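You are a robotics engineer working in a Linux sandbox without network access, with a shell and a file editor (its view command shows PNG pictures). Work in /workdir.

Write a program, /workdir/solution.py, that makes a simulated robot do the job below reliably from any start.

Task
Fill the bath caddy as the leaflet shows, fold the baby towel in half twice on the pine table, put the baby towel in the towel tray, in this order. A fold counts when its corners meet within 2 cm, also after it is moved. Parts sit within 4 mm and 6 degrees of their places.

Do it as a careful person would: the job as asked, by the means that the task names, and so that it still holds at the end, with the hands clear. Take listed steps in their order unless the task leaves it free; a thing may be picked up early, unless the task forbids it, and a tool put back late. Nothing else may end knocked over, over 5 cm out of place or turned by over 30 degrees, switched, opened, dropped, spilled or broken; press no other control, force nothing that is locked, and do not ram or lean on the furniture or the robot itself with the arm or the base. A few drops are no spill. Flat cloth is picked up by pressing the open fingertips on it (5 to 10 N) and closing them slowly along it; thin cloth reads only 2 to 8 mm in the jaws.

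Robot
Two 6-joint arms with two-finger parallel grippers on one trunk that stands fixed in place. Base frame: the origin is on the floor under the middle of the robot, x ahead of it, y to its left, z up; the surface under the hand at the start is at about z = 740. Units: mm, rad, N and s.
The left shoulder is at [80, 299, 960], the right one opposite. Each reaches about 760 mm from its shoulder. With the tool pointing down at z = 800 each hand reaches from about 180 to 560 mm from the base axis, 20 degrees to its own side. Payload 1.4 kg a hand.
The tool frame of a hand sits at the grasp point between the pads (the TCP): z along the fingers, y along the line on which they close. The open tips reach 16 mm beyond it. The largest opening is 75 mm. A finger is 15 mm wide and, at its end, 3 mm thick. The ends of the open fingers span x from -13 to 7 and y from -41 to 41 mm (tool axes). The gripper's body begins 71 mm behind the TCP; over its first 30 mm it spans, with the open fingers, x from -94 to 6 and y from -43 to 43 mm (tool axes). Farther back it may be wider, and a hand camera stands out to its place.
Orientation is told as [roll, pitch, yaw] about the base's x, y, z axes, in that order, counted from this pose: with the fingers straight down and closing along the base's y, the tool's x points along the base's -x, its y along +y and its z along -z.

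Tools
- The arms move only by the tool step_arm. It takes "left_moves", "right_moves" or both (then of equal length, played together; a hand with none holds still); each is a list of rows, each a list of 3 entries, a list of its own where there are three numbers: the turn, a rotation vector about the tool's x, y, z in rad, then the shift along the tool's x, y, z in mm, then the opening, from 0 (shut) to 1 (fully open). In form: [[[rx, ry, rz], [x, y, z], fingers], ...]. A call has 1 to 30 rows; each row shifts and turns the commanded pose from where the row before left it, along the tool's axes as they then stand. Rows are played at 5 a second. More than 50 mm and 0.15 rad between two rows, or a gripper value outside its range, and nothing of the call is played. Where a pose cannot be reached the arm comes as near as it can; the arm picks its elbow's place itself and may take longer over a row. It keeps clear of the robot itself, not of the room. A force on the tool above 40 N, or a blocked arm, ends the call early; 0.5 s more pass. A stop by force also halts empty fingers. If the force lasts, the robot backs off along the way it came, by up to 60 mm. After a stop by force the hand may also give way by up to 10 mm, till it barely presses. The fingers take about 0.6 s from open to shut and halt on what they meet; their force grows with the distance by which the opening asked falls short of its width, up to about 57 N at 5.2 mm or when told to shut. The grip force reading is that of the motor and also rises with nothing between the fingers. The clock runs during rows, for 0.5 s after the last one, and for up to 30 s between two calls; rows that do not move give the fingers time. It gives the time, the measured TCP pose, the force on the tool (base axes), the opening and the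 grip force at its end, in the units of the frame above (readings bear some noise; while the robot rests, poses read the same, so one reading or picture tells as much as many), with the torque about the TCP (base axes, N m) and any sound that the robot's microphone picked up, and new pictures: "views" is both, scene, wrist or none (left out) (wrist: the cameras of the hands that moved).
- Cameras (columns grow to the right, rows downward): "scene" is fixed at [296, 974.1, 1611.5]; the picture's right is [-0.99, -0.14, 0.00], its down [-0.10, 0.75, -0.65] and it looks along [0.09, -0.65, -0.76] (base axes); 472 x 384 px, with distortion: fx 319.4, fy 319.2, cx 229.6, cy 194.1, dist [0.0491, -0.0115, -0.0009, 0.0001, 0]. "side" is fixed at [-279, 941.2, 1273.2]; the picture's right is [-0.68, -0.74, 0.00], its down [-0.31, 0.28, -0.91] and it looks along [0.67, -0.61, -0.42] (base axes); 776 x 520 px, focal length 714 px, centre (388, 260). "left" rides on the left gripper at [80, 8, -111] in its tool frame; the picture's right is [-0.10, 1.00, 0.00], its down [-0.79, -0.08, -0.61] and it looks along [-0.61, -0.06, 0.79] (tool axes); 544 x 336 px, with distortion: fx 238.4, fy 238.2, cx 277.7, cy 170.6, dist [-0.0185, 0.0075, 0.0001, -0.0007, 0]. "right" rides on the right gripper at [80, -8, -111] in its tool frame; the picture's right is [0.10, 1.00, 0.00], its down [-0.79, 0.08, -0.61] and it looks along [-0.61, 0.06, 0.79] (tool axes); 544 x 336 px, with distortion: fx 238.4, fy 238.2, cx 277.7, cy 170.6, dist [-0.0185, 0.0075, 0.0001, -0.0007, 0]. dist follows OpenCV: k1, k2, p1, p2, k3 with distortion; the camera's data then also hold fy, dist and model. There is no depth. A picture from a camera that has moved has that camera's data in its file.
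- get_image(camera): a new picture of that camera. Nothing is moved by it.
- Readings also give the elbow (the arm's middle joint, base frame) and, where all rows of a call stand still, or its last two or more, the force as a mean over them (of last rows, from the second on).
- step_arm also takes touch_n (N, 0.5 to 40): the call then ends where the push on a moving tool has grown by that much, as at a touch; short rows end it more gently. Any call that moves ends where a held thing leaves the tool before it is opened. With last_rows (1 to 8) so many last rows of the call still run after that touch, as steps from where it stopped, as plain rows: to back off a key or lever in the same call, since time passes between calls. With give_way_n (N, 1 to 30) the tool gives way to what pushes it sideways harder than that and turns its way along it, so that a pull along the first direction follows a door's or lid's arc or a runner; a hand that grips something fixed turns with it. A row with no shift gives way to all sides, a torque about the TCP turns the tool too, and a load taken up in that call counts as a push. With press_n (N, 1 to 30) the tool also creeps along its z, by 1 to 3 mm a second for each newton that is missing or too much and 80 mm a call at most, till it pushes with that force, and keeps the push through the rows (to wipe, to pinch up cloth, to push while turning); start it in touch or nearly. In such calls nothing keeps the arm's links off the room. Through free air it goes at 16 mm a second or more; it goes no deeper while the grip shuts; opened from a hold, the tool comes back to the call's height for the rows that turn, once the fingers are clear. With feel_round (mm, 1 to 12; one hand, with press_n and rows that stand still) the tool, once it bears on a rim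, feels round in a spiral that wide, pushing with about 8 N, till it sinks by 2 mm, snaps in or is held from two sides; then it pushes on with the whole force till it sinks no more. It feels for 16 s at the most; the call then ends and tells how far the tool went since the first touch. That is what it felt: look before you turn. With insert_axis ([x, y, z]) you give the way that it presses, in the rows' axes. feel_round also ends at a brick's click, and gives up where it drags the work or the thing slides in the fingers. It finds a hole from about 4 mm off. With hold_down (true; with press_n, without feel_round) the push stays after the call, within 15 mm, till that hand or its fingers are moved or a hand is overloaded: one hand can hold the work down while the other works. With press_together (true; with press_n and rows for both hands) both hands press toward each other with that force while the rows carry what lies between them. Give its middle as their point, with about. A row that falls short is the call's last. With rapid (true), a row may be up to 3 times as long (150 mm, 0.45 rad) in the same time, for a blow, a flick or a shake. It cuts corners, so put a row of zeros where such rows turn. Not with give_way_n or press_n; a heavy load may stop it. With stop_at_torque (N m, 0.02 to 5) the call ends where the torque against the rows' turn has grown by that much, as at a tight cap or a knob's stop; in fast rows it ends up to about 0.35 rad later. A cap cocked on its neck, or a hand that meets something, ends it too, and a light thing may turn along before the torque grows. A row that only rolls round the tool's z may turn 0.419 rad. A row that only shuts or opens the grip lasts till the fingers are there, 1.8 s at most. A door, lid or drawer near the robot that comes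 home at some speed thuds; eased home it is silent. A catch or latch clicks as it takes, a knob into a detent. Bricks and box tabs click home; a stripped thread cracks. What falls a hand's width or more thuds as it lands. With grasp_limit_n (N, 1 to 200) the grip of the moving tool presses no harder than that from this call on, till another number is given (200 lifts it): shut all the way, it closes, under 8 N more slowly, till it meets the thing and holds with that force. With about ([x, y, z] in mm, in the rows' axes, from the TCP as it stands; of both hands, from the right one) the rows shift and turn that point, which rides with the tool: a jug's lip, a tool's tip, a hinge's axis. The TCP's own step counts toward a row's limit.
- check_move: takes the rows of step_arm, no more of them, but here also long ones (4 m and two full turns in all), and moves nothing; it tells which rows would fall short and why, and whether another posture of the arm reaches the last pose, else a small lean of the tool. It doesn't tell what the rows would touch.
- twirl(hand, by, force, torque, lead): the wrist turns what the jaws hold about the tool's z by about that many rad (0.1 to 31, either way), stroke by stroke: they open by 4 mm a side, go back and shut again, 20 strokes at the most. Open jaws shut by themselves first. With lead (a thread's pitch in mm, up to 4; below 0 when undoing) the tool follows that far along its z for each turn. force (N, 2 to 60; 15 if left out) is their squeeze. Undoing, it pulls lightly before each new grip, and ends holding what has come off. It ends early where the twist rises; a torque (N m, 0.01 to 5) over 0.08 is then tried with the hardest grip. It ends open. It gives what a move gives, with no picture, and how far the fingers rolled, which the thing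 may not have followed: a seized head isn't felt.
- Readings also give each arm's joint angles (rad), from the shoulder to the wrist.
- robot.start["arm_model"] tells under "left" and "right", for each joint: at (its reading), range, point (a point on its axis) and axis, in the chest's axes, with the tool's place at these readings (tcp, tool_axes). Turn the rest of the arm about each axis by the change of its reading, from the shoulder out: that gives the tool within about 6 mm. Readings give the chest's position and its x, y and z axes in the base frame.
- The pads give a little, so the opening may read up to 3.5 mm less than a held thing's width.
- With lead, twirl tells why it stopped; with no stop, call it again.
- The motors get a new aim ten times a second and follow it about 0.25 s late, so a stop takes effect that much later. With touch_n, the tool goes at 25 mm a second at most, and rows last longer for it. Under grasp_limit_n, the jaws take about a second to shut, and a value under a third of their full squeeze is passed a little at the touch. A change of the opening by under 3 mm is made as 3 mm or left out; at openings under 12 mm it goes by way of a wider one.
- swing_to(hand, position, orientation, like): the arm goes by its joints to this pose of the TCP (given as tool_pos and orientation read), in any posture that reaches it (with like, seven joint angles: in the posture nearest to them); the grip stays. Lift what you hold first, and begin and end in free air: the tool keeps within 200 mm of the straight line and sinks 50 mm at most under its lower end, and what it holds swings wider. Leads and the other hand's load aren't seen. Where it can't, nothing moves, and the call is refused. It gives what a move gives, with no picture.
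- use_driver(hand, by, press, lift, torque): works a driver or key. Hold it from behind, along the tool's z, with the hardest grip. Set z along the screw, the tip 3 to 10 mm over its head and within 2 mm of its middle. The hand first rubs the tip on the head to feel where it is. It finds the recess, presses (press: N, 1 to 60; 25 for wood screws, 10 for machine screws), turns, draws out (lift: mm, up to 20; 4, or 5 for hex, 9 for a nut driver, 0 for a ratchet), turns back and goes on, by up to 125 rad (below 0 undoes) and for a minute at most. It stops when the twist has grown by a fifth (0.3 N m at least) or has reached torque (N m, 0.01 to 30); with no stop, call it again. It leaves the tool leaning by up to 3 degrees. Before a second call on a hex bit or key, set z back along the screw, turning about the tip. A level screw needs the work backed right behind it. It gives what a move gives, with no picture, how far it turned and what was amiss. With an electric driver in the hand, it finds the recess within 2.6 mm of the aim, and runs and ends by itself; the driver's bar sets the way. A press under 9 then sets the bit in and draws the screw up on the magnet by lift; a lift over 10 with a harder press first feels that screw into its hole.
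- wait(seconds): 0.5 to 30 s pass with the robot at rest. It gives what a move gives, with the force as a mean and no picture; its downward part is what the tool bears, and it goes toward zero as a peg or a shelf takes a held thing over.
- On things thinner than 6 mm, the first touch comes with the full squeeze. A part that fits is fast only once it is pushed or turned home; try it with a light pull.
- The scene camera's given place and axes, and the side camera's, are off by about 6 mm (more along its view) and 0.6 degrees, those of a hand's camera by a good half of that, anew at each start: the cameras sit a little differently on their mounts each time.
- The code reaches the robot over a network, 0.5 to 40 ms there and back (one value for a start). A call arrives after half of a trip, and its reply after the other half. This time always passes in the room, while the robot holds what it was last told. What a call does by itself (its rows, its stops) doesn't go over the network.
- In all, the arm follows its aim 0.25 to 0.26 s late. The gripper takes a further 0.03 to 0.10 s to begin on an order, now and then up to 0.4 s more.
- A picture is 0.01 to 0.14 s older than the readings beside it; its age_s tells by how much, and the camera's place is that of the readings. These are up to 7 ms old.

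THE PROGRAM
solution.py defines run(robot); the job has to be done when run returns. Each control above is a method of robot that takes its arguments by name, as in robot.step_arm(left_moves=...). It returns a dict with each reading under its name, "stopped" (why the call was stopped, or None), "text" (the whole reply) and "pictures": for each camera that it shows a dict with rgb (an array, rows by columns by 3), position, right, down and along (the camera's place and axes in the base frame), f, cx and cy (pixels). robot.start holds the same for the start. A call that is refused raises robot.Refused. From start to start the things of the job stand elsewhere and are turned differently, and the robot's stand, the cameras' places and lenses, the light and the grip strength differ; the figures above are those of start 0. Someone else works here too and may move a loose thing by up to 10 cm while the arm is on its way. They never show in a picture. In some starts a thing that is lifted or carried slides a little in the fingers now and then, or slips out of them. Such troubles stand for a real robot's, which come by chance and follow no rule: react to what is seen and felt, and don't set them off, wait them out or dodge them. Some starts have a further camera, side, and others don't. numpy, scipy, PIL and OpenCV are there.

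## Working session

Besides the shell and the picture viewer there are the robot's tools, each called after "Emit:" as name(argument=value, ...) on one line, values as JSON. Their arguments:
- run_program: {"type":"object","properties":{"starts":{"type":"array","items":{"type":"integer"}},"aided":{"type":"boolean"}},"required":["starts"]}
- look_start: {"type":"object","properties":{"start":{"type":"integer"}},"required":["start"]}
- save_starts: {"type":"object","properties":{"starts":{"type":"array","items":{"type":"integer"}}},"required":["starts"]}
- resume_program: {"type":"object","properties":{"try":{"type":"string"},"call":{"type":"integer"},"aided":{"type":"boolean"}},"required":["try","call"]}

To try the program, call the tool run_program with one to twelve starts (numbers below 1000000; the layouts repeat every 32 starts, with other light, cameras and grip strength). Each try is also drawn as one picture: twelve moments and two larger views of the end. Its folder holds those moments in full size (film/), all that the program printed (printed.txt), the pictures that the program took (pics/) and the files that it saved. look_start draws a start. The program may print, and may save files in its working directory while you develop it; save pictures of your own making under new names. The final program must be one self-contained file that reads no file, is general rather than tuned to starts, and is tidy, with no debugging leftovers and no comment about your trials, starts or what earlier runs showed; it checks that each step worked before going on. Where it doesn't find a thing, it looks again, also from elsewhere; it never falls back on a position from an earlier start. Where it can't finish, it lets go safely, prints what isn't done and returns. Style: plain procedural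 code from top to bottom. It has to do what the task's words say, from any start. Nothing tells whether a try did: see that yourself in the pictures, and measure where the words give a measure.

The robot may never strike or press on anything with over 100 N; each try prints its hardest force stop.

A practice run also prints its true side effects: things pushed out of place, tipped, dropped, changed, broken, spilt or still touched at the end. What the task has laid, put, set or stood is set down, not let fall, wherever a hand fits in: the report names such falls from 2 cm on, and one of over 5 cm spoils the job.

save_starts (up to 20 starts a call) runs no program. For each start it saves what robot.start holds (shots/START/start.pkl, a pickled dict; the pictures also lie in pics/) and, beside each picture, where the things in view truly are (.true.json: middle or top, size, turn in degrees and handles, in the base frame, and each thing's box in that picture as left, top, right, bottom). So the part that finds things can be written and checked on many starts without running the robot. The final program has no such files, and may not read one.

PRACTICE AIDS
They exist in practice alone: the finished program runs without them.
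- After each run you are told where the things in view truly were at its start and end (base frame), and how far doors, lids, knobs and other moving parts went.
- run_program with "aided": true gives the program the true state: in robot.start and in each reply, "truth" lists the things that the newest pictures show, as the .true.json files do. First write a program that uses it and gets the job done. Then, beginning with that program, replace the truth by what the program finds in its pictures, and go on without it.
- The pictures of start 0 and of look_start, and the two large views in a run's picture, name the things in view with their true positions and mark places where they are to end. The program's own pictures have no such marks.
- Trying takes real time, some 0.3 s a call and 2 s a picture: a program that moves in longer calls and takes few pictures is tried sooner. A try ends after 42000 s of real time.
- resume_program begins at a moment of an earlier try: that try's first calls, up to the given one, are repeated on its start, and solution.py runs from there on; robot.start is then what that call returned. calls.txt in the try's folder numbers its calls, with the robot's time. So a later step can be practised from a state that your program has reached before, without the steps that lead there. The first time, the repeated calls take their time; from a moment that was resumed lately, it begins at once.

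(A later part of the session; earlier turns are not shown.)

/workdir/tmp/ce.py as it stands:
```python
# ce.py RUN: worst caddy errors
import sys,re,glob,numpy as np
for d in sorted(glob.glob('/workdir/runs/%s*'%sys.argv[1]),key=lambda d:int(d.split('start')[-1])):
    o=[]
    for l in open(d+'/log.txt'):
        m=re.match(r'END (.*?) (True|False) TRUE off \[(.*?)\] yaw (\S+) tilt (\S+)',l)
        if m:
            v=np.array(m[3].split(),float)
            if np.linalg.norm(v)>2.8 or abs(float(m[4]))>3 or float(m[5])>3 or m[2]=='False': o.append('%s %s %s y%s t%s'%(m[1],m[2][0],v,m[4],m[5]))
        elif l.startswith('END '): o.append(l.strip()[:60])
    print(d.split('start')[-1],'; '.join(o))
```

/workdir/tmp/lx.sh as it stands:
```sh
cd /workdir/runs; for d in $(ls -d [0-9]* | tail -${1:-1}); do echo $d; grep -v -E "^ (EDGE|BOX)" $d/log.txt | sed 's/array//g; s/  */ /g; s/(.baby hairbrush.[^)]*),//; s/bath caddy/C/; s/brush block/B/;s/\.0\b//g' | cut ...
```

Emit:
run_program(starts=[97,100,101,129,133,99,119,114,116,103,104,115], aided=true)

```text
start 97: the program ran to its end; ended at 564 s after 343 calls; force stops 2, the hardest at 45 N; side effects: none; picture: runs/130_start97/film.png
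truly, at the start (base frame, mm): bath caddy middle [515.0, 324.0, 760.0], turned -81.0 degrees; bath foam bottle middle [493.0, 675.0, 802.0], turned 38.0 degrees; shampoo bottle middle [398.0, 644.0, 799.0], turned 143.0 degrees; body milk bottle middle [370.0, 428.0, 794.0], turned -31.0 degrees; massage oil bottle middle [635.0, 515.0, 789.0], turned -174.0 degrees; caddy divider middle [264.0, 499.0, 769.0], turned -57.0 degrees; caddy divider middle [292.0, 456.0, 769.0], turned -57.0 degrees; baby soap middle [316.0, 587.0, 752.0], turned 131.0 degrees; cream jar middle [560.0, 583.0, 763.0], turned -170.0 degrees; little duck middle [320.0, 318.0, 764.0], turned 78.0 degrees; baby hairbrush middle [310.0, 212.0, 805.0], turned -81.0 degrees; bath thermometer middle [371.0, 225.0, 797.0], turned -81.0 degrees; baby towel middle [442.0, 63.0, 745.0], its own corners [[269.0, 186.0, 743.0], [280.0, -73.0, 743.0], [615.0, -36.0, 743.0], [604.0, 191.0, 743.0]], 96% lying open; pine table top [595.0, 200.0, 740.0], turned -90.0 degrees; towel tray top [474.0, -237.0, 744.0], turned -87.0 degrees; slotted block middle [278.0, 478.0, 750.0], turned -57.0 degrees
truly, at the end (base frame, mm): bath caddy middle [526.0, 326.0, 760.0], turned -75.0 degrees; bath foam bottle middle [493.0, 675.0, 802.0], turned 38.0 degrees; shampoo bottle middle [398.0, 644.0, 799.0], turned 143.0 degrees; body milk bottle middle [370.0, 428.0, 794.0], turned -31.0 degrees; massage oil bottle middle [635.0, 515.0, 789.0], turned -174.0 degrees; caddy divider middle [264.0, 499.0, 769.0], turned -57.0 degrees; caddy divider middle [292.0, 456.0, 769.0], turned -57.0 degrees; baby soap middle [316.0, 587.0, 752.0], turned 131.0 degrees; cream jar middle [560.0, 583.0, 763.0], turned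 -170.0 degrees; little duck middle [320.0, 318.0, 764.0], turned 78.0 degrees; baby hairbrush middle [310.0, 212.0, 805.0], turned -81.0 degrees; bath thermometer middle [371.0, 225.0, 797.0], turned -81.0 degrees; baby towel middle [496.0, 101.0, 749.0], its own corners [[314.0, 165.0, 743.0], [426.0, -67.0, 743.0], [613.0, 6.0, 743.0], [614.0, 209.0, 743.0]], 68% lying open; pine table top [595.0, 200.0, 740.0], turned -90.0 degrees; towel tray top [474.0, -237.0, 744.0], turned -87.0 degrees; slotted block middle [278.0, 478.0, 750.0], turned -57.0 degrees
While freeing the towel: stopped in row 5 (left hand): the held thing left the tool; the commanded pose is now the measured one
While freeing the towel: stopped in row 8 (left hand): the held thing left the tool; the commanded pose is now the measured one
While freeing the towel: stopped in row 5 (left hand): the force on the tool passed its limit at 45 N (the readings are from after the stop); the commanded pose is now the measured one
While freeing the towel: stopped in row 5 (left hand): the force on the tool passed its limit at 45 N (the readings are from after the stop); the commanded pose is now the measured one
Stopped, because the towel's hem is caught. Not done: the first divider is not in its place in the caddy; the second divider is not in its place in the caddy; the soap is not in its place in the caddy; the cream jar is not in its place in the caddy; the duck is not in its place in the caddy; the bath foam bottle is not in its place in the caddy; the shampoo bottle is not in its place in the caddy; the body milk bottle is not in its place in the caddy; the massage oil bottle is not in its place in the caddy; the hairbrush is not in its place in the caddy; the thermometer is not in its place in the caddy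; the towel is not folded twice; the towel is not in the tray.

start 100: the program ran to its end; ended at 1525 s after 959 calls; force stops 0; side effects: none; picture: runs/130_start100/film.png
truly, at the start (base frame, mm): bath caddy middle [539.0, 335.0, 760.0], turned -95.0 degrees; bath foam bottle middle [460.0, 696.0, 802.0], turned -129.0 degrees; shampoo bottle middle [263.0, 418.0, 799.0], turned -34.0 degrees; body milk bottle middle [398.0, 594.0, 794.0], turned -154.0 degrees; massage oil bottle middle [353.0, 758.0, 789.0], turned 15.0 degrees; caddy divider middle [390.0, 489.0, 769.0], turned -122.0 degrees; caddy divider middle [362.0, 444.0, 769.0], turned -122.0 degrees; baby soap middle [248.0, 296.0, 752.0], turned -93.0 degrees; cream jar middle [630.0, 552.0, 763.0], turned -100.0 degrees; little duck middle [358.0, 310.0, 764.0], turned -79.0 degrees; baby hairbrush middle [251.0, 207.0, 805.0], turned -80.0 degrees; bath thermometer middle [311.0, 221.0, 797.0], turned -80.0 degrees; baby towel middle [388.0, 58.0, 745.0], its own corners [[225.0, 191.0, 748.0], [216.0, -66.0, 743.0], [552.0, -55.0, 743.0], [561.0, 172.0, 743.0]], 95% lying open; pine table top [595.0, 200.0, 740.0], turned -90.0 degrees; towel tray top [491.0, -267.0, 744.0], turned -57.0 degrees; brush block middle [281.0, 215.0, 756.0], turned -80.0 degrees
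truly, at the end (base frame, mm): bath caddy middle [539.0, 335.0, 760.0], turned -95.0 degrees; bath foam bottle middle [589.0, 432.0, 808.0], turned -164.0 degrees; shampoo bottle middle [584.0, 377.0, 805.0], turned -41.0 degrees; body milk bottle middle [579.0, 321.0, 800.0], turned -150.0 degrees; massage oil bottle middle [574.0, 264.0, 795.0], turned -51.0 degrees; caddy divider middle [515.0, 392.0, 769.0], turned -95.0 degrees; caddy divider middle [509.0, 317.0, 769.0], turned -95.0 degrees; baby soap middle [517.0, 429.0, 758.0], turned 85.0 degrees; cream jar middle [513.0, 355.0, 769.0], turned -56.0 degrees; little duck middle [504.0, 278.0, 770.0], turned -95.0 degrees; baby hairbrush middle [493.0, 221.0, 806.0], turned -97.0 degrees; bath thermometer middle [566.0, 216.0, 798.0], turned -37.0 degrees; baby towel middle [482.0, -252.0, 755.0], its own corners [[502.0, -156.0, 753.0], [506.0, -153.0, 759.0], [511.0, -162.0, 766.0], [507.0, -157.0, 747.0]], 27% lying open; pine table top [595.0, 200.0, 740.0], turned -90.0 degrees; towel tray top [491.0, -267.0, 744.0], turned -57.0 degrees; brush block middle [289.0, 201.0, 756.0], turned -82.0 degrees
While freeing the towel: the arms fell short of their goal
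The caddy is filled, and the towel lies folded in the tray. Not done: nothing.

start 101: the program ran to its end; ended at 2501 s after 1570 calls; force stops 1, the hardest at 40 N; side effects: none; picture: runs/130_start101/film.png
truly, at the start (base frame, mm): bath caddy middle [469.0, 328.0, 760.0], turned -89.0 degrees; bath foam bottle middle [634.0, 426.0, 802.0], turned -35.0 degrees; shampoo bottle middle [381.0, 678.0, 799.0], turned -38.0 degrees; body milk bottle middle [454.0, 510.0, 794.0], turned 0.0 degrees; massage oil bottle middle [525.0, 513.0, 789.0], turned 46.0 degrees; caddy divider middle [292.0, 632.0, 769.0], turned -107.0 degrees; caddy divider middle [277.0, 582.0, 769.0], turned -107.0 degrees; baby soap middle [284.0, 479.0, 752.0], turned -9.0 degrees; cream jar middle [466.0, 585.0, 763.0], turned -153.0 degrees; little duck middle [333.0, 367.0, 764.0], turned 167.0 degrees; baby hairbrush middle [235.0, 258.0, 805.0], turned -96.0 degrees; bath thermometer middle [297.0, 254.0, 797.0], turned -96.0 degrees; baby towel middle [458.0, 71.0, 745.0], its own corners [[289.0, 198.0, 743.0], [292.0, -60.0, 743.0], [628.0, -32.0, 743.0], [623.0, 194.0, 743.0]], 95% lying open; pine table top [595.0, 200.0, 740.0], turned -90.0 degrees; towel tray top [469.0, -257.0, 744.0], turned -80.0 degrees; slotted block middle [284.0, 607.0, 750.0], turned -107.0 degrees
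truly, at the end (base frame, mm): bath caddy middle [470.0, 327.0, 760.0], turned -89.0 degrees; bath foam bottle middle [508.0, 429.0, 808.0], turned -31.0 degrees; shampoo bottle middle [510.0, 372.0, 805.0], turned -142.0 degrees; body milk bottle middle [511.0, 316.0, 800.0], turned -60.0 degrees; massage oil bottle middle [511.0, 262.0, 795.0], turned 98.0 degrees; caddy divider middle [440.0, 306.0, 769.0], turned -89.0 degrees; caddy divider middle [439.0, 382.0, 769.0], turned -89.0 degrees; baby soap middle [440.0, 421.0, 758.0], turned 91.0 degrees; cream jar middle [440.0, 345.0, 769.0], turned -126.0 degrees; little duck middle [445.0, 261.0, 763.0], turned 7.0 degrees; baby hairbrush middle [437.0, 208.0, 806.0], turned -90.0 degrees; bath thermometer middle [509.0, 214.0, 798.0], turned -77.0 degrees; baby towel middle [460.0, -244.0, 756.0], its own corners [[505.0, -162.0, 753.0], [511.0, -159.0, 763.0], [523.0, -169.0, 764.0], [511.0, -162.0, 747.0]], 27% lying open; pine table top [595.0, 200.0, 740.0], turned -90.0 degrees; towel tray top [469.0, -257.0, 744.0], turned -80.0 degrees; brush block middle [276.0, 255.0, 756.0], turned -95.0 degrees
While freeing the towel: stopped in row 5 (left hand): the force on the tool passed its limit at 40 N (the readings are from after the stop); the commanded pose is now the measured one
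While moving the duck: stopped in row 7 (left hand): the held thing left the tool; the commanded pose is now the measured one
While moving the duck: stopped in row 4 (left hand): the held thing left the tool; the commanded pose is now the measured one
While moving the duck: stopped in row 2 (left hand): the held thing left the tool; the commanded pose is now the measured one
The caddy is filled, and the towel lies folded in the tray. Not done: the duck does not sit quite right.

start 129: the program ran to its end; ended at 1392 s after 893 calls; force stops 0; side effects: none; picture: runs/130_start129/film.png
truly, at the start (base frame, mm): bath caddy middle [515.0, 324.0, 760.0], turned -81.0 degrees; bath foam bottle middle [493.0, 675.0, 802.0], turned 38.0 degrees; shampoo bottle middle [398.0, 644.0, 799.0], turned 143.0 degrees; body milk bottle middle [370.0, 428.0, 794.0], turned -31.0 degrees; massage oil bottle middle [635.0, 515.0, 789.0], turned -174.0 degrees; caddy divider middle [264.0, 499.0, 769.0], turned -57.0 degrees; caddy divider middle [292.0, 456.0, 769.0], turned -57.0 degrees; baby soap middle [316.0, 587.0, 752.0], turned 131.0 degrees; cream jar middle [560.0, 583.0, 763.0], turned -170.0 degrees; little duck middle [320.0, 318.0, 764.0], turned 78.0 degrees; baby hairbrush middle [310.0, 212.0, 805.0], turned -81.0 degrees; bath thermometer middle [371.0, 225.0, 797.0], turned -81.0 degrees; baby towel middle [442.0, 63.0, 745.0], its own corners [[269.0, 186.0, 743.0], [280.0, -73.0, 743.0], [615.0, -36.0, 743.0], [604.0, 191.0, 743.0]], 96% lying open; pine table top [595.0, 200.0, 740.0], turned -90.0 degrees; towel tray top [474.0, -237.0, 744.0], turned -87.0 degrees; slotted block middle [278.0, 478.0, 750.0], turned -57.0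 degrees
truly, at the end (base frame, mm): bath caddy middle [515.0, 324.0, 760.0], turned -81.0 degrees; bath foam bottle middle [539.0, 430.0, 808.0], turned 22.0 degrees; shampoo bottle middle [549.0, 375.0, 805.0], turned 161.0 degrees; body milk bottle middle [558.0, 319.0, 800.0], turned 17.0 degrees; massage oil bottle middle [567.0, 264.0, 795.0], turned -177.0 degrees; caddy divider middle [489.0, 298.0, 769.0], turned -81.0 degrees; caddy divider middle [478.0, 373.0, 769.0], turned -81.0 degrees; baby soap middle [472.0, 412.0, 758.0], turned 99.0 degrees; cream jar middle [485.0, 336.0, 769.0], turned 98.0 degrees; little duck middle [496.0, 260.0, 770.0], turned -80.0 degrees; baby hairbrush middle [499.0, 200.0, 806.0], turned -81.0 degrees; bath thermometer middle [571.0, 214.0, 798.0], turned -68.0 degrees; baby towel middle [464.0, -224.0, 756.0], its own corners [[519.0, -146.0, 758.0], [521.0, -145.0, 766.0], [529.0, -155.0, 765.0], [526.0, -147.0, 747.0]], 27% lying open; pine table top [595.0, 200.0, 740.0], turned -90.0 degrees; towel tray top [474.0, -237.0, 744.0], turned -87.0 degrees; slotted block middle [278.0, 478.0, 750.0], turned -58.0 degrees
The caddy is filled, and the towel lies folded in the tray. Not done: nothing.

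start 133: the program ran to its end; ended at 1496 s after 945 calls; force stops 1, the hardest at 40 N; side effects: none; picture: runs/130_start133/film.png
truly, at the start (base frame, mm): bath caddy middle [469.0, 328.0, 760.0], turned -89.0 degrees; bath foam bottle middle [634.0, 426.0, 802.0], turned -35.0 degrees; shampoo bottle middle [381.0, 678.0, 799.0], turned -38.0 degrees; body milk bottle middle [454.0, 510.0, 794.0], turned 0.0 degrees; massage oil bottle middle [525.0, 513.0, 789.0], turned 46.0 degrees; caddy divider middle [292.0, 632.0, 769.0], turned -107.0 degrees; caddy divider middle [277.0, 582.0, 769.0], turned -107.0 degrees; baby soap middle [284.0, 479.0, 752.0], turned -9.0 degrees; cream jar middle [466.0, 585.0, 763.0], turned -153.0 degrees; little duck middle [333.0, 367.0, 764.0], turned 167.0 degrees; baby hairbrush middle [235.0, 258.0, 805.0], turned -96.0 degrees; bath thermometer middle [297.0, 254.0, 797.0], turned -96.0 degrees; baby towel middle [458.0, 71.0, 745.0], its own corners [[289.0, 198.0, 743.0], [292.0, -60.0, 743.0], [628.0, -32.0, 743.0], [623.0, 194.0, 743.0]], 95% lying open; pine table top [595.0, 200.0, 740.0], turned -90.0 degrees; towel tray top [469.0, -257.0, 744.0], turned -80.0 degrees; brush block middle [266.0, 258.0, 756.0], turned -96.0 degrees
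truly, at the end (base frame, mm): bath caddy middle [469.0, 328.0, 760.0], turned -89.0 degrees; bath foam bottle middle [509.0, 429.0, 808.0], turned -30.0 degrees; shampoo bottle middle [508.0, 374.0, 805.0], turned -23.0 degrees; body milk bottle middle [510.0, 316.0, 800.0], turned -81.0 degrees; massage oil bottle middle [511.0, 262.0, 795.0], turned 103.0 degrees; caddy divider middle [440.0, 306.0, 769.0], turned -89.0 degrees; caddy divider middle [439.0, 382.0, 769.0], turned -89.0 degrees; baby soap middle [438.0, 419.0, 758.0], turned 91.0 degrees; cream jar middle [439.0, 344.0, 769.0], turned -123.0 degrees; little duck middle [442.0, 269.0, 770.0], turned -90.0 degrees; baby hairbrush middle [436.0, 209.0, 806.0], turned -89.0 degrees; bath thermometer middle [509.0, 212.0, 798.0], turned -79.0 degrees; baby towel middle [464.0, -236.0, 756.0], its own corners [[523.0, -159.0, 753.0], [530.0, -161.0, 761.0], [534.0, -170.0, 766.0], [527.0, -160.0, 747.0]], 27% lying open; pine table top [595.0, 200.0, 740.0], turned -90.0 degrees; towel tray top [469.0, -257.0, 744.0], turned -80.0 degrees; brush block middle [276.0, 256.0, 756.0], turned -96.0 degrees
While freeing the towel: stopped in row 5 (left hand): the force on the tool passed its limit at 40 N (the readings are from after the stop); the commanded pose is now the measured one
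The caddy is filled, and the towel lies folded in the tray. Not done: nothing.

start 99: the program ran to its end; ended at 1316 s after 822 calls; force stops 0; side effects: none; picture: runs/130_start99/film.png
truly, at the start (base frame, mm): bath caddy middle [525.0, 221.0, 760.0], turned -88.0 degrees; bath foam bottle middle [228.0, 512.0, 802.0], turned 176.0 degrees; shampoo bottle middle [561.0, 429.0, 799.0], turned -72.0 degrees; body milk bottle middle [395.0, 593.0, 794.0], turned 116.0 degrees; massage oil bottle middle [314.0, 379.0, 789.0], turned 35.0 degrees; caddy divider middle [341.0, 504.0, 769.0], turned -97.0 degrees; caddy divider middle [335.0, 453.0, 769.0], turned -97.0 degrees; baby soap middle [361.0, 318.0, 752.0], turned -180.0 degrees; cream jar middle [604.0, 506.0, 763.0], turned 50.0 degrees; little duck middle [446.0, 480.0, 764.0], turned 122.0 degrees; baby hairbrush middle [338.0, 252.0, 805.0], turned -92.0 degrees; bath thermometer middle [400.0, 252.0, 797.0], turned -92.0 degrees; baby towel middle [435.0, -43.0, 745.0], its own corners [[257.0, 74.0, 743.0], [277.0, -184.0, 743.0], [610.0, -137.0, 743.0], [596.0, 87.0, 746.0]], 96% lying open; pine table top [595.0, 100.0, 740.0], turned -90.0 degrees; towel tray top [447.0, -371.0, 744.0], turned -53.0 degrees; slotted block middle [338.0, 479.0, 750.0], turned -97.0 degrees
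truly, at the end (base frame, mm): bath caddy middle [525.0, 221.0, 760.0], turned -88.0 degrees; bath foam bottle middle [563.0, 323.0, 808.0], turned 87.0 degrees; shampoo bottle middle [565.0, 266.0, 805.0], turned -38.0 degrees; body milk bottle middle [566.0, 212.0, 800.0], turned 121.0 degrees; massage oil bottle middle [568.0, 154.0, 795.0], turned -11.0 degrees; caddy divider middle [496.0, 199.0, 769.0], turned -88.0 degrees; caddy divider middle [493.0, 274.0, 769.0], turned -88.0 degrees; baby soap middle [494.0, 314.0, 758.0], turned -88.0 degrees; cream jar middle [495.0, 235.0, 769.0], turned -24.0 degrees; little duck middle [498.0, 161.0, 770.0], turned -89.0 degrees; baby hairbrush middle [494.0, 100.0, 806.0], turned -88.0 degrees; bath thermometer middle [566.0, 105.0, 798.0], turned -86.0 degrees; baby towel middle [436.0, -358.0, 755.0], its own corners [[446.0, -263.0, 753.0], [448.0, -260.0, 759.0], [457.0, -267.0, 765.0], [451.0, -261.0, 747.0]], 27% lying open; pine table top [595.0, 100.0, 740.0], turned -90.0 degrees; towel tray top [447.0, -371.0, 744.0], turned -53.0 degrees; slotted block middle [338.0, 478.0, 750.0], turned -96.0 degrees
The caddy is filled, and the towel lies folded in the tray. Not done: nothing.

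start 119: the program ran to its end; ended at 1610 s after 1004 calls; force stops 0; side effects: none; picture: runs/130_start119/film.png
truly, at the start (base frame, mm): bath caddy middle [455.0, 316.0, 760.0], turned -90.0 degrees; bath foam bottle middle [570.0, 516.0, 802.0], turned -163.0 degrees; shampoo bottle middle [450.0, 691.0, 799.0], turned 79.0 degrees; body milk bottle middle [580.0, 331.0, 794.0], turned -60.0 degrees; massage oil bottle middle [331.0, 490.0, 789.0], turned 166.0 degrees; caddy divider middle [337.0, 619.0, 769.0], turned -100.0 degrees; caddy divider middle [328.0, 567.0, 769.0], turned -100.0 degrees; baby soap middle [528.0, 684.0, 752.0], turned 104.0 degrees; cream jar middle [269.0, 473.0, 763.0], turned 78.0 degrees; little duck middle [331.0, 347.0, 764.0], turned 6.0 degrees; baby hairbrush middle [253.0, 220.0, 805.0], turned -89.0 degrees; bath thermometer middle [315.0, 224.0, 797.0], turned -89.0 degrees; baby towel middle [449.0, 55.0, 745.0], its own corners [[274.0, 176.0, 743.0], [288.0, -83.0, 743.0], [622.0, -42.0, 743.0], [612.0, 183.0, 743.0]], 96% lying open; pine table top [595.0, 200.0, 740.0], turned -90.0 degrees; towel tray top [462.0, -248.0, 744.0], turned -109.0 degrees; slotted block middle [333.0, 593.0, 750.0], turned -100.0 degrees
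truly, at the end (base frame, mm): bath caddy middle [455.0, 316.0, 760.0], turned -90.0 degrees; bath foam bottle middle [496.0, 417.0, 808.0], turned -170.0 degrees; shampoo bottle middle [496.0, 360.0, 805.0], turned -37.0 degrees; body milk bottle middle [495.0, 306.0, 800.0], turned 14.0 degrees; massage oil bottle middle [496.0, 248.0, 795.0], turned 100.0 degrees; caddy divider middle [425.0, 295.0, 769.0], turned -90.0 degrees; caddy divider middle [425.0, 371.0, 769.0], turned -90.0 degrees; baby soap middle [425.0, 409.0, 758.0], turned 90.0 degrees; cream jar middle [427.0, 335.0, 769.0], turned 50.0 degrees; little duck middle [428.0, 258.0, 770.0], turned -89.0 degrees; baby hairbrush middle [421.0, 198.0, 806.0], turned -90.0 degrees; bath thermometer middle [492.0, 199.0, 798.0], turned -114.0 degrees; baby towel middle [460.0, -255.0, 756.0], its own corners [[544.0, -210.0, 753.0], [550.0, -211.0, 759.0], [549.0, -225.0, 772.0], [548.0, -212.0, 747.0]], 27% lying open; pine table top [595.0, 200.0, 740.0], turned -90.0 degrees; towel tray top [455.0, -271.0, 744.0], turned -109.0 degrees; brush block middle [294.0, 221.0, 756.0], turned -87.0 degrees
While moving the shampoo bottle: the hand did not get to its goal
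While getting clear: stopped in row 5 (left hand): the held thing left the tool; the commanded pose is now the measured one
The caddy is filled, and the towel lies folded in the tray. Not done: nothing.

start 114: the program ran to its end; ended at 1582 s after 946 calls; force stops 0; side effects: none; picture: runs/130_start114/film.png
truly, at the start (base frame, mm): bath caddy middle [492.0, 425.0, 760.0], turned -98.0 degrees; bath foam bottle middle [597.0, 729.0, 802.0], turned 87.0 degrees; shampoo bottle middle [433.0, 609.0, 799.0], turned -11.0 degrees; body milk bottle middle [359.0, 558.0, 794.0], turned -136.0 degrees; massage oil bottle middle [365.0, 407.0, 789.0], turned 169.0 degrees; caddy divider middle [317.0, 724.0, 769.0], turned -87.0 degrees; caddy divider middle [319.0, 672.0, 769.0], turned -87.0 degrees; baby soap middle [217.0, 711.0, 752.0], turned 177.0 degrees; cream jar middle [215.0, 570.0, 763.0], turned 36.0 degrees; little duck middle [253.0, 446.0, 764.0], turned -166.0 degrees; baby hairbrush middle [203.0, 316.0, 805.0], turned -70.0 degrees; bath thermometer middle [260.0, 340.0, 797.0], turned -70.0 degrees; baby towel middle [384.0, 155.0, 745.0], its own corners [[211.0, 279.0, 743.0], [220.0, 19.0, 743.0], [555.0, 53.0, 743.0], [550.0, 279.0, 743.0]], 95% lying open; pine table top [545.0, 300.0, 740.0], turned -90.0 degrees; towel tray top [381.0, -110.0, 744.0], turned -76.0 degrees; towel tray middle [381.0, -110.0, 754.0], turned -76.0 degrees
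truly, at the end (base frame, mm): bath caddy middle [492.0, 425.0, 760.0], turned -98.0 degrees; bath foam bottle middle [547.0, 520.0, 808.0], turned 84.0 degrees; shampoo bottle middle [539.0, 464.0, 805.0], turned 3.0 degrees; body milk bottle middle [530.0, 409.0, 800.0], turned -115.0 degrees; massage oil bottle middle [523.0, 352.0, 795.0], turned 101.0 degrees; caddy divider middle [460.0, 408.0, 769.0], turned -98.0 degrees; caddy divider middle [470.0, 483.0, 769.0], turned -98.0 degrees; baby soap middle [476.0, 521.0, 758.0], turned -99.0 degrees; cream jar middle [465.0, 447.0, 769.0], turned 60.0 degrees; little duck middle [454.0, 372.0, 770.0], turned -98.0 degrees; baby hairbrush middle [208.0, 297.0, 805.0], turned -76.0 degrees; bath thermometer middle [264.0, 335.0, 797.0], turned -76.0 degrees; baby towel middle [384.0, 155.0, 745.0], its own corners [[214.0, 276.0, 743.0], [220.0, 19.0, 743.0], [555.0, 53.0, 743.0], [550.0, 279.0, 743.0]], 95% lying open; pine table top [545.0, 300.0, 740.0], turned -90.0 degrees; towel tray top [381.0, -110.0, 744.0], turned -76.0 degrees; brush block middle [235.0, 315.0, 756.0], turned -62.0 degrees
While moving the hairbrush: it did not go into its place
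Stopped, because the hairbrush was not found. Not done: the hairbrush is not in its place in the caddy; the thermometer is not in its place in the caddy; the towel is not folded twice; the towel is not in the tray.

start 116: the program ran to its end; ended at 1366 s after 859 calls; force stops 0; side effects: none; picture: runs/130_start116/film.png
truly, at the start (base frame, mm): bath caddy middle [529.0, 210.0, 760.0], turned -75.0 degrees; bath foam bottle middle [444.0, 414.0, 802.0], turned 134.0 degrees; shampoo bottle middle [536.0, 462.0, 799.0], turned -142.0 degrees; body milk bottle middle [675.0, 499.0, 794.0], turned -14.0 degrees; massage oil bottle middle [287.0, 279.0, 789.0], turned 171.0 degrees; caddy divider middle [338.0, 492.0, 769.0], turned -91.0 degrees; caddy divider middle [336.0, 440.0, 769.0], turned -91.0 degrees; baby soap middle [563.0, 586.0, 752.0], turned 81.0 degrees; cream jar middle [352.0, 350.0, 763.0], turned 124.0 degrees; little duck middle [377.0, 270.0, 764.0], turned -147.0 degrees; baby hairbrush middle [293.0, 188.0, 805.0], turned -93.0 degrees; bath thermometer middle [355.0, 188.0, 797.0], turned -93.0 degrees; baby towel middle [475.0, -85.0, 745.0], its own corners [[309.0, 48.0, 743.0], [305.0, -212.0, 743.0], [641.0, -196.0, 743.0], [647.0, 30.0, 743.0]], 96% lying open; pine table top [645.0, 50.0, 740.0], turned -90.0 degrees; towel tray top [532.0, -398.0, 744.0], turned -62.0 degrees; brush block middle [324.0, 189.0, 756.0], turned -93.0 degrees
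truly, at the end (base frame, mm): bath caddy middle [529.0, 210.0, 760.0], turned -75.0 degrees; bath foam bottle middle [543.0, 318.0, 808.0], turned 113.0 degrees; shampoo bottle middle [558.0, 263.0, 805.0], turned 139.0 degrees; body milk bottle middle [572.0, 209.0, 800.0], turned 19.0 degrees; massage oil bottle middle [585.0, 154.0, 795.0], turned -96.0 degrees; caddy divider middle [486.0, 255.0, 769.0], turned -75.0 degrees; caddy divider middle [507.0, 182.0, 769.0], turned -75.0 degrees; baby soap middle [478.0, 292.0, 758.0], turned -75.0 degrees; cream jar middle [498.0, 219.0, 769.0], turned 20.0 degrees; little duck middle [517.0, 145.0, 770.0], turned -75.0 degrees; baby hairbrush middle [526.0, 86.0, 806.0], turned -75.0 degrees; bath thermometer middle [595.0, 106.0, 798.0], turned -92.0 degrees; baby towel middle [522.0, -388.0, 755.0], its own corners [[543.0, -293.0, 755.0], [545.0, -291.0, 761.0], [553.0, -300.0, 765.0], [548.0, -292.0, 747.0]], 27% lying open; pine table top [645.0, 50.0, 740.0], turned -90.0 degrees; towel tray top [532.0, -398.0, 744.0], turned -62.0 degrees; slotted block middle [337.0, 467.0, 750.0], turned -91.0 degrees
The caddy is filled, and the towel lies folded in the tray. Not done: nothing.

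start 103: the program ran to its end; ended at 1436 s after 890 calls; force stops 0; side effects: none; picture: runs/130_start103/film.png
truly, at the start (base frame, mm): bath caddy middle [459.0, 408.0, 760.0], turned -90.0 degrees; bath foam bottle middle [514.0, 700.0, 802.0], turned -79.0 degrees; shampoo bottle middle [585.0, 541.0, 799.0], turned -164.0 degrees; body milk bottle middle [582.0, 612.0, 794.0], turned 33.0 degrees; massage oil bottle middle [290.0, 719.0, 789.0], turned -95.0 degrees; caddy divider middle [387.0, 637.0, 769.0], turned -109.0 degrees; caddy divider middle [370.0, 588.0, 769.0], turned -109.0 degrees; baby soap middle [393.0, 764.0, 752.0], turned -64.0 degrees; cream jar middle [303.0, 440.0, 763.0], turned 54.0 degrees; little duck middle [489.0, 610.0, 764.0], turned -173.0 degrees; baby hairbrush middle [277.0, 333.0, 805.0], turned -70.0 degrees; bath thermometer middle [334.0, 358.0, 797.0], turned -70.0 degrees; baby towel middle [455.0, 97.0, 745.0], its own corners [[292.0, 234.0, 743.0], [281.0, -25.0, 743.0], [618.0, -18.0, 743.0], [630.0, 208.0, 743.0]], 95% lying open; pine table top [595.0, 250.0, 740.0], turned -90.0 degrees; towel tray top [418.0, -204.0, 744.0], turned -110.0 degrees; towel tray middle [418.0, -204.0, 754.0], turned -110.0 degrees
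truly, at the end (base frame, mm): bath caddy middle [459.0, 408.0, 760.0], turned -90.0 degrees; bath foam bottle middle [500.0, 509.0, 808.0], turned -87.0 degrees; shampoo bottle middle [500.0, 454.0, 805.0], turned -166.0 degrees; body milk bottle middle [500.0, 396.0, 800.0], turned 46.0 degrees; massage oil bottle middle [500.0, 340.0, 795.0], turned 158.0 degrees; caddy divider middle [430.0, 387.0, 769.0], turned -90.0 degrees; caddy divider middle [429.0, 463.0, 769.0], turned -89.0 degrees; baby soap middle [431.0, 501.0, 758.0], turned -88.0 degrees; cream jar middle [429.0, 425.0, 769.0], turned 122.0 degrees; little duck middle [429.0, 351.0, 770.0], turned -88.0 degrees; baby hairbrush middle [423.0, 289.0, 806.0], turned -90.0 degrees; bath thermometer middle [497.0, 291.0, 798.0], turned -114.0 degrees; baby towel middle [419.0, -186.0, 756.0], its own corners [[507.0, -144.0, 753.0], [513.0, -145.0, 758.0], [514.0, -166.0, 764.0], [513.0, -149.0, 747.0]], 27% lying open; pine table top [595.0, 250.0, 740.0], turned -90.0 degrees; towel tray top [418.0, -204.0, 744.0], turned -110.0 degrees; brush block middle [314.0, 348.0, 756.0], turned -68.0 degrees
The caddy is filled, and the towel lies folded in the tray. Not done: nothing.

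start 104: the program ran to its end; ended at 1714 s after 1046 calls; force stops 0; side effects: none; picture: runs/130_start104/film.png
truly, at the start (base frame, mm): bath caddy middle [609.0, 425.0, 760.0], turned -110.0 degrees; bath foam bottle middle [429.0, 813.0, 802.0], turned -140.0 degrees; shampoo bottle middle [636.0, 680.0, 799.0], turned -35.0 degrees; body milk bottle middle [454.0, 548.0, 794.0], turned 171.0 degrees; massage oil bottle middle [529.0, 692.0, 789.0], turned -123.0 degrees; caddy divider middle [377.0, 646.0, 769.0], turned -93.0 degrees; caddy divider middle [374.0, 594.0, 769.0], turned -93.0 degrees; baby soap middle [436.0, 396.0, 752.0], turned -131.0 degrees; cream jar middle [512.0, 810.0, 763.0], turned 98.0 degrees; little duck middle [370.0, 494.0, 764.0], turned 167.0 degrees; baby hairbrush middle [387.0, 281.0, 805.0], turned -73.0 degrees; bath thermometer middle [446.0, 302.0, 797.0], turned -73.0 degrees; baby towel middle [490.0, 90.0, 745.0], its own corners [[313.0, 207.0, 743.0], [332.0, -51.0, 743.0], [665.0, -5.0, 743.0], [651.0, 220.0, 743.0]], 96% lying open; pine table top [695.0, 250.0, 740.0], turned -90.0 degrees; towel tray top [477.0, -176.0, 744.0], turned -101.0 degrees; slotted block middle [376.0, 620.0, 750.0], turned -93.0 degrees
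truly, at the end (base frame, mm): bath caddy middle [608.0, 425.0, 760.0], turned -110.0 degrees; bath foam bottle middle [679.0, 505.0, 808.0], turned 172.0 degrees; shampoo bottle middle [661.0, 452.0, 805.0], turned -84.0 degrees; body milk bottle middle [643.0, 399.0, 800.0], turned 125.0 degrees; massage oil bottle middle [624.0, 347.0, 795.0], turned -173.0 degrees; caddy divider middle [575.0, 415.0, 769.0], turned -110.0 degrees; caddy divider middle [599.0, 487.0, 769.0], turned -110.0 degrees; baby soap middle [614.0, 522.0, 758.0], turned -110.0 degrees; cream jar middle [589.0, 451.0, 769.0], turned 65.0 degrees; little duck middle [563.0, 379.0, 770.0], turned -112.0 degrees; baby hairbrush middle [535.0, 324.0, 806.0], turned -110.0 degrees; bath thermometer middle [604.0, 305.0, 798.0], turned -76.0 degrees; baby towel middle [468.0, -182.0, 756.0], its own corners [[536.0, -118.0, 761.0], [537.0, -111.0, 774.0], [540.0, -123.0, 772.0], [541.0, -121.0, 747.0]], 27% lying open; pine table top [695.0, 250.0, 740.0], turned -90.0 degrees; towel tray top [474.0, -196.0, 744.0], turned -100.0 degrees; brush block middle [419.0, 290.0, 756.0], turned -70.0 degrees
The caddy is filled, and the towel lies folded in the tray. Not done: nothing.

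start 115: the program ran to its end; ended at 1953 s after 1157 calls; force stops 0; side effects: none; picture: runs/130_start115/film.png
truly, at the start (base frame, mm): bath caddy middle [559.0, 358.0, 760.0], turned -90.0 degrees; bath foam bottle middle [680.0, 443.0, 802.0], turned -100.0 degrees; shampoo bottle middle [680.0, 542.0, 799.0], turned 16.0 degrees; body milk bottle middle [313.0, 601.0, 794.0], turned -131.0 degrees; massage oil bottle middle [398.0, 331.0, 789.0], turned -97.0 degrees; caddy divider middle [434.0, 567.0, 769.0], turned -96.0 degrees; caddy divider middle [429.0, 516.0, 769.0], turned -96.0 degrees; baby soap middle [534.0, 633.0, 752.0], turned 151.0 degrees; cream jar middle [347.0, 451.0, 763.0], turned -85.0 degrees; little duck middle [551.0, 539.0, 764.0], turned 176.0 degrees; baby hairbrush middle [345.0, 252.0, 805.0], turned -110.0 degrees; bath thermometer middle [405.0, 233.0, 797.0], turned -110.0 degrees; baby towel middle [575.0, 58.0, 745.0], its own corners [[410.0, 192.0, 743.0], [403.0, -67.0, 743.0], [740.0, -54.0, 743.0], [748.0, 172.0, 743.0]], 95% lying open; pine table top [695.0, 200.0, 740.0], turned -90.0 degrees; towel tray top [543.0, -216.0, 744.0], turned -103.0 degrees; brush block middle [376.0, 244.0, 756.0], turned -110.0 degrees
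truly, at the end (base frame, mm): bath caddy middle [561.0, 359.0, 760.0], turned -91.0 degrees; bath foam bottle middle [602.0, 458.0, 808.0], turned -86.0 degrees; shampoo bottle middle [603.0, 402.0, 805.0], turned 52.0 degrees; body milk bottle middle [601.0, 348.0, 800.0], turned -129.0 degrees; massage oil bottle middle [599.0, 290.0, 795.0], turned -67.0 degrees; caddy divider middle [532.0, 414.0, 769.0], turned -90.0 degrees; caddy divider middle [531.0, 338.0, 769.0], turned -90.0 degrees; baby soap middle [533.0, 451.0, 758.0], turned -91.0 degrees; cream jar middle [533.0, 375.0, 769.0], turned 176.0 degrees; little duck middle [530.0, 298.0, 770.0], turned -93.0 degrees; baby hairbrush middle [525.0, 241.0, 806.0], turned -90.0 degrees; bath thermometer middle [594.0, 245.0, 798.0], turned -105.0 degrees; baby towel middle [548.0, -199.0, 756.0], its own corners [[627.0, -145.0, 764.0], [635.0, -151.0, 766.0], [632.0, -156.0, 770.0], [631.0, -151.0, 747.0]], 27% lying open; pine table top [695.0, 200.0, 740.0], turned -90.0 degrees; towel tray top [543.0, -216.0, 744.0], turned -103.0 degrees; brush block middle [380.0, 241.0, 756.0], turned -110.0 degrees
The caddy is filled, and the towel lies folded in the tray. Not done: nothing.
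```

```bash
cd /workdir; cd tmp; python3 ts.py 130 | cut -c1-200; python3 ce.py 130 | cut -c1-120; for s in 97 129 101 133 100; do echo == $s; grep -h "CAUGHT\|LEVER\|TROUBLE\|SNAP slid" ../runs/130_start$s/log.txt | sed 's/array//g; s/ 743//g; s/  */ /g' | cut -c1-230 | cut -d';' -f1; done
```

```text
97  TROUBLE 125 stopped in row 5 (left hand): the held thing left the tool TROUBLE 203 stopped in row 8 (left hand): the held thing left the tool TROUBLE 280 stopped in row 5 (left hand): the force on
99 L(-3 10)R(10 15) | r6.7 (-4 8)(-1 10)(-9 -3) =16 | r8.4 (-5 3)(-1 7)(-2 -11) =18 | j (-5 1)(-2 3)(1 -8) =12
100 L(-4 14)R(10 21) | r6.1 (-3 11)(3 4)(-6 2) =11 | r8.0 (-4 8)(1 6)(-1 -8) =16 | j (-4 4)(1 4)(1 -6) =11 TROUBLE 754 the arms fell short of their goal
101 L(-6 8)R(2 11) | r5.0 (-5 6)(2 11)(2 -2) =13 | r8.7 (-7 0)(1 7)(6 -13) =21 | j (-6 1)(1 3)(10 -9) =19 TROUBLE 101 stopped in row 5 (left hand): the force on the tool passed
103 L(-7 10)R(4 14) | r5.2 (-7 9)(-3 8)(-3 -6) =16 | r8.5 (-7 5)(-1 6)(4 -17) =24 | j (-7 3)(-1 4)(7 -16) =23
104 L(-2 9)R(8 15) | r3.7 (-3 8)(4 15)(-6 7) =15 | r8.7 (-5 5)(-2 12)(-2 -5) =17 | j (-5 2)(-6 9)(-1 -2)z25 =12
114 
115 L(-5 17)R(19 32) | r5.5 (-5 17)(5 0)(-10 5) =19 | r8.2 (-4 12)(5 1)(2 -5) =18 | j (-6 10)(5 2)(2 -4) =16 | j (-5 5)(4 1)(2 -5) =12
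116 L(-4 8)R(7 18) | r7.5 (-4 8)(-1 4)(-5 -6) =14 | r8.5 (-4 5)(-2 6)(-2 -9) =15 | j (-5 1)(-2 2)(1 -9) =12
119 L(-3 10)R(11 16) | r6.1 (-2 9)(2 12)(-9 1) =16 | r8.4 (-4 3)(1 8)(3 -14) =22 | j (-4 1)(2 2)(5 -12)z25 =16
129 L(-7 12)R(8 21) | r3.9 (-8 10)(-4 6)(-10 0) =13 | r8.7 (-7 4)(-3 4)(0 -12) =18 | j (-7 1)(-5 2)(2 -8) =13
133 L(-4 11)R(9 20) | r6.3 (-3 9)(1 1)(-3 -6) =16 | r8.0 (-5 8)(3 -8)(2 -17) =25 | j (-4 2)(3 -2)(5 -11) =16 TROUBLE 101 stopped in row 5 (left hand): the force on the tool passed
97 
99 
100 
101 duck T [ 6.6  2.9 -7.5] y96 t96
103 
104 
114 
115 thermometer T [-2.6 -2.   0. ] y0 t5
116 
119 
129 
133 
== 97
CAUGHT 112 [478.8 184.1]
LEVER 112
TROUBLE 125 stopped in row 5 (left hand): the held thing left the tool
CAUGHT 146 [483.1 184.8]
LEVER 146
 LEVER [(6.2, ([-0.4, 0.9, 0.9]), 5.2, 0.19), (3.7, ([-0.6, -3.4, 1. ]), 17.9, 0.49), (3.7, ([ 2.1, -16.7, -2.5]), 18.3, 0.76)]
SNAP slid 173 [283 167 337 -85 616 -58 598 200] 762.0 0.9
CAUGHT 190 [484.5 196. ]
LEVER 190
TROUBLE 203 stopped in row 8 (left hand): the held thing left the tool
CAUGHT 224 [483.5 195.4]
LEVER 224
 LEVER [(4.6, ([ 1.3, -3.3, 1.8]), 8.4, 0.5), (4.6, ([ 10. , -15.1, -1.1]), 23.5, 1.16)]
SNAP slid 250 [ 290 137 393 -100 636 -10 602 199 ] 776.0 0.82
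CAUGHT 267 [483.5 200.9]
LEVER 267
TROUBLE 280 stopped in row 5 (left hand): the force on the tool passed its limit at 45 N (the readings are from after the stop)
CAUGHT 303 [483.7 198.5]
LEVER 303
TROUBLE 316 stopped in row 5 (left hand): the force on the tool passed its limit at 45 N (the readings are from after the stop)
CAUGHT 339 [485.3 186.7]
== 129
CAUGHT 88 [480.4 184.7]
LEVER 88
 LEVER [(3.2, ([-0.8, 2. , 0.9]), 5.7, 0.3), (3.2, ([-0.8, -4.5, -1.7]), 18.2, 0.57), (3.2, ([-2.5, -7.7, 0.7]), 23.8, 1.97), (3.4, ([-0.2, -7.7, 8.5]), 26.0, 1.91), (3.1, ([ 1.2, -15.1, 12.9]), 22.3, 0.82)]
SNAP slid 117 [288 165 293 -94 630 -76 605 181] 750.0 1.0
CAUGHT 134 None
CAUGHT 740 None
== 101
CAUGHT 88 [410.6 195.2]
LEVER 88
TROUBLE 101 stopped in row 5 (left hand): the force on the tool passed its limit at 40 N (the readings are from after the stop)
CAUGHT 123 [418.5 197.3]
LEVER 123
 LEVER [(7.8, ([0.3, 0.3, 0.2]), 8.2, 0.21), (7.1, ([0.1, 1.3, 0.2]), 26.4, 0.39), (6.5, ([ 2.7, -15.6, 0.3]), 27.1, 0.8)]
SNAP slid 151 [329 208 285 -47 618 -92 629 167] 766.0 0.96
CAUGHT 168 [409.6 195.1]
LEVER 168
 LEVER [(4.7, ([0. , 0. , 0.1]), 9.1, 0.3), (4.7, ([-0.1, 0.8, -0.7]), 26.7, 0.25), (4.3, ([ 2. , -14.1, -1.2]), 28.7, 0.82), (4.3, ([ 3.5, -20.2, 6. ]), 27.6, 1.57)]
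SNAP slid 196 [ 348 183 275 -64 604 -142 637 115 ] 763.0 0.95
CAUGHT 213 None
CAUGHT 1416 None
== 133
CAUGHT 88 [411.2 194.5]
LEVER 88
TROUBLE 101 stopped in row 5 (left hand): the force on the tool passed its limit at 40 N (the readings are from after the stop)
CAUGHT 123 [418.3 198.7]
LEVER 123
 LEVER [(5.9, ([0.1, 0.2, 0.2]), 8.4, 0.19), (4.5, ([-0.1, -2.2, 0. ]), 23.1, 0.62), (4.5, ([ 2.4, -15.3, 2. ]), 26.1, 1.04)]
SNAP slid 151 [333 227 274 -25 602 -90 627 168] 770.0 0.95
CAUGHT 168 [418.1 194.9]
LEVER 168
 LEVER [(6.6, ([-0.1, 0.5, -0.6]), 17.8, 0.2), (5.9, ([-0.4, 0.2, -0.8]), 27.2, 0.24), (4.2, ([ 2.8, -13.1, -0.5]), 27.5, 0.96), (4.2, ([ 2.3, -18.4, 7.6]), 27.9, 1.5)]
SNAP slid 196 [ 337 192 261 -56 586 -144 635 110 ] 759.0 0.98
CAUGHT 213 None
CAUGHT 791 None
== 100
CAUGHT 88 None
CAUGHT 740 [249. 186.6]
LEVER 740
TROUBLE 754 the arms fell short of their goal
CAUGHT 776 None
SNAP slid 803 [249 170 744 249 -73 584 -81 584 178] 754.0 1.0
```

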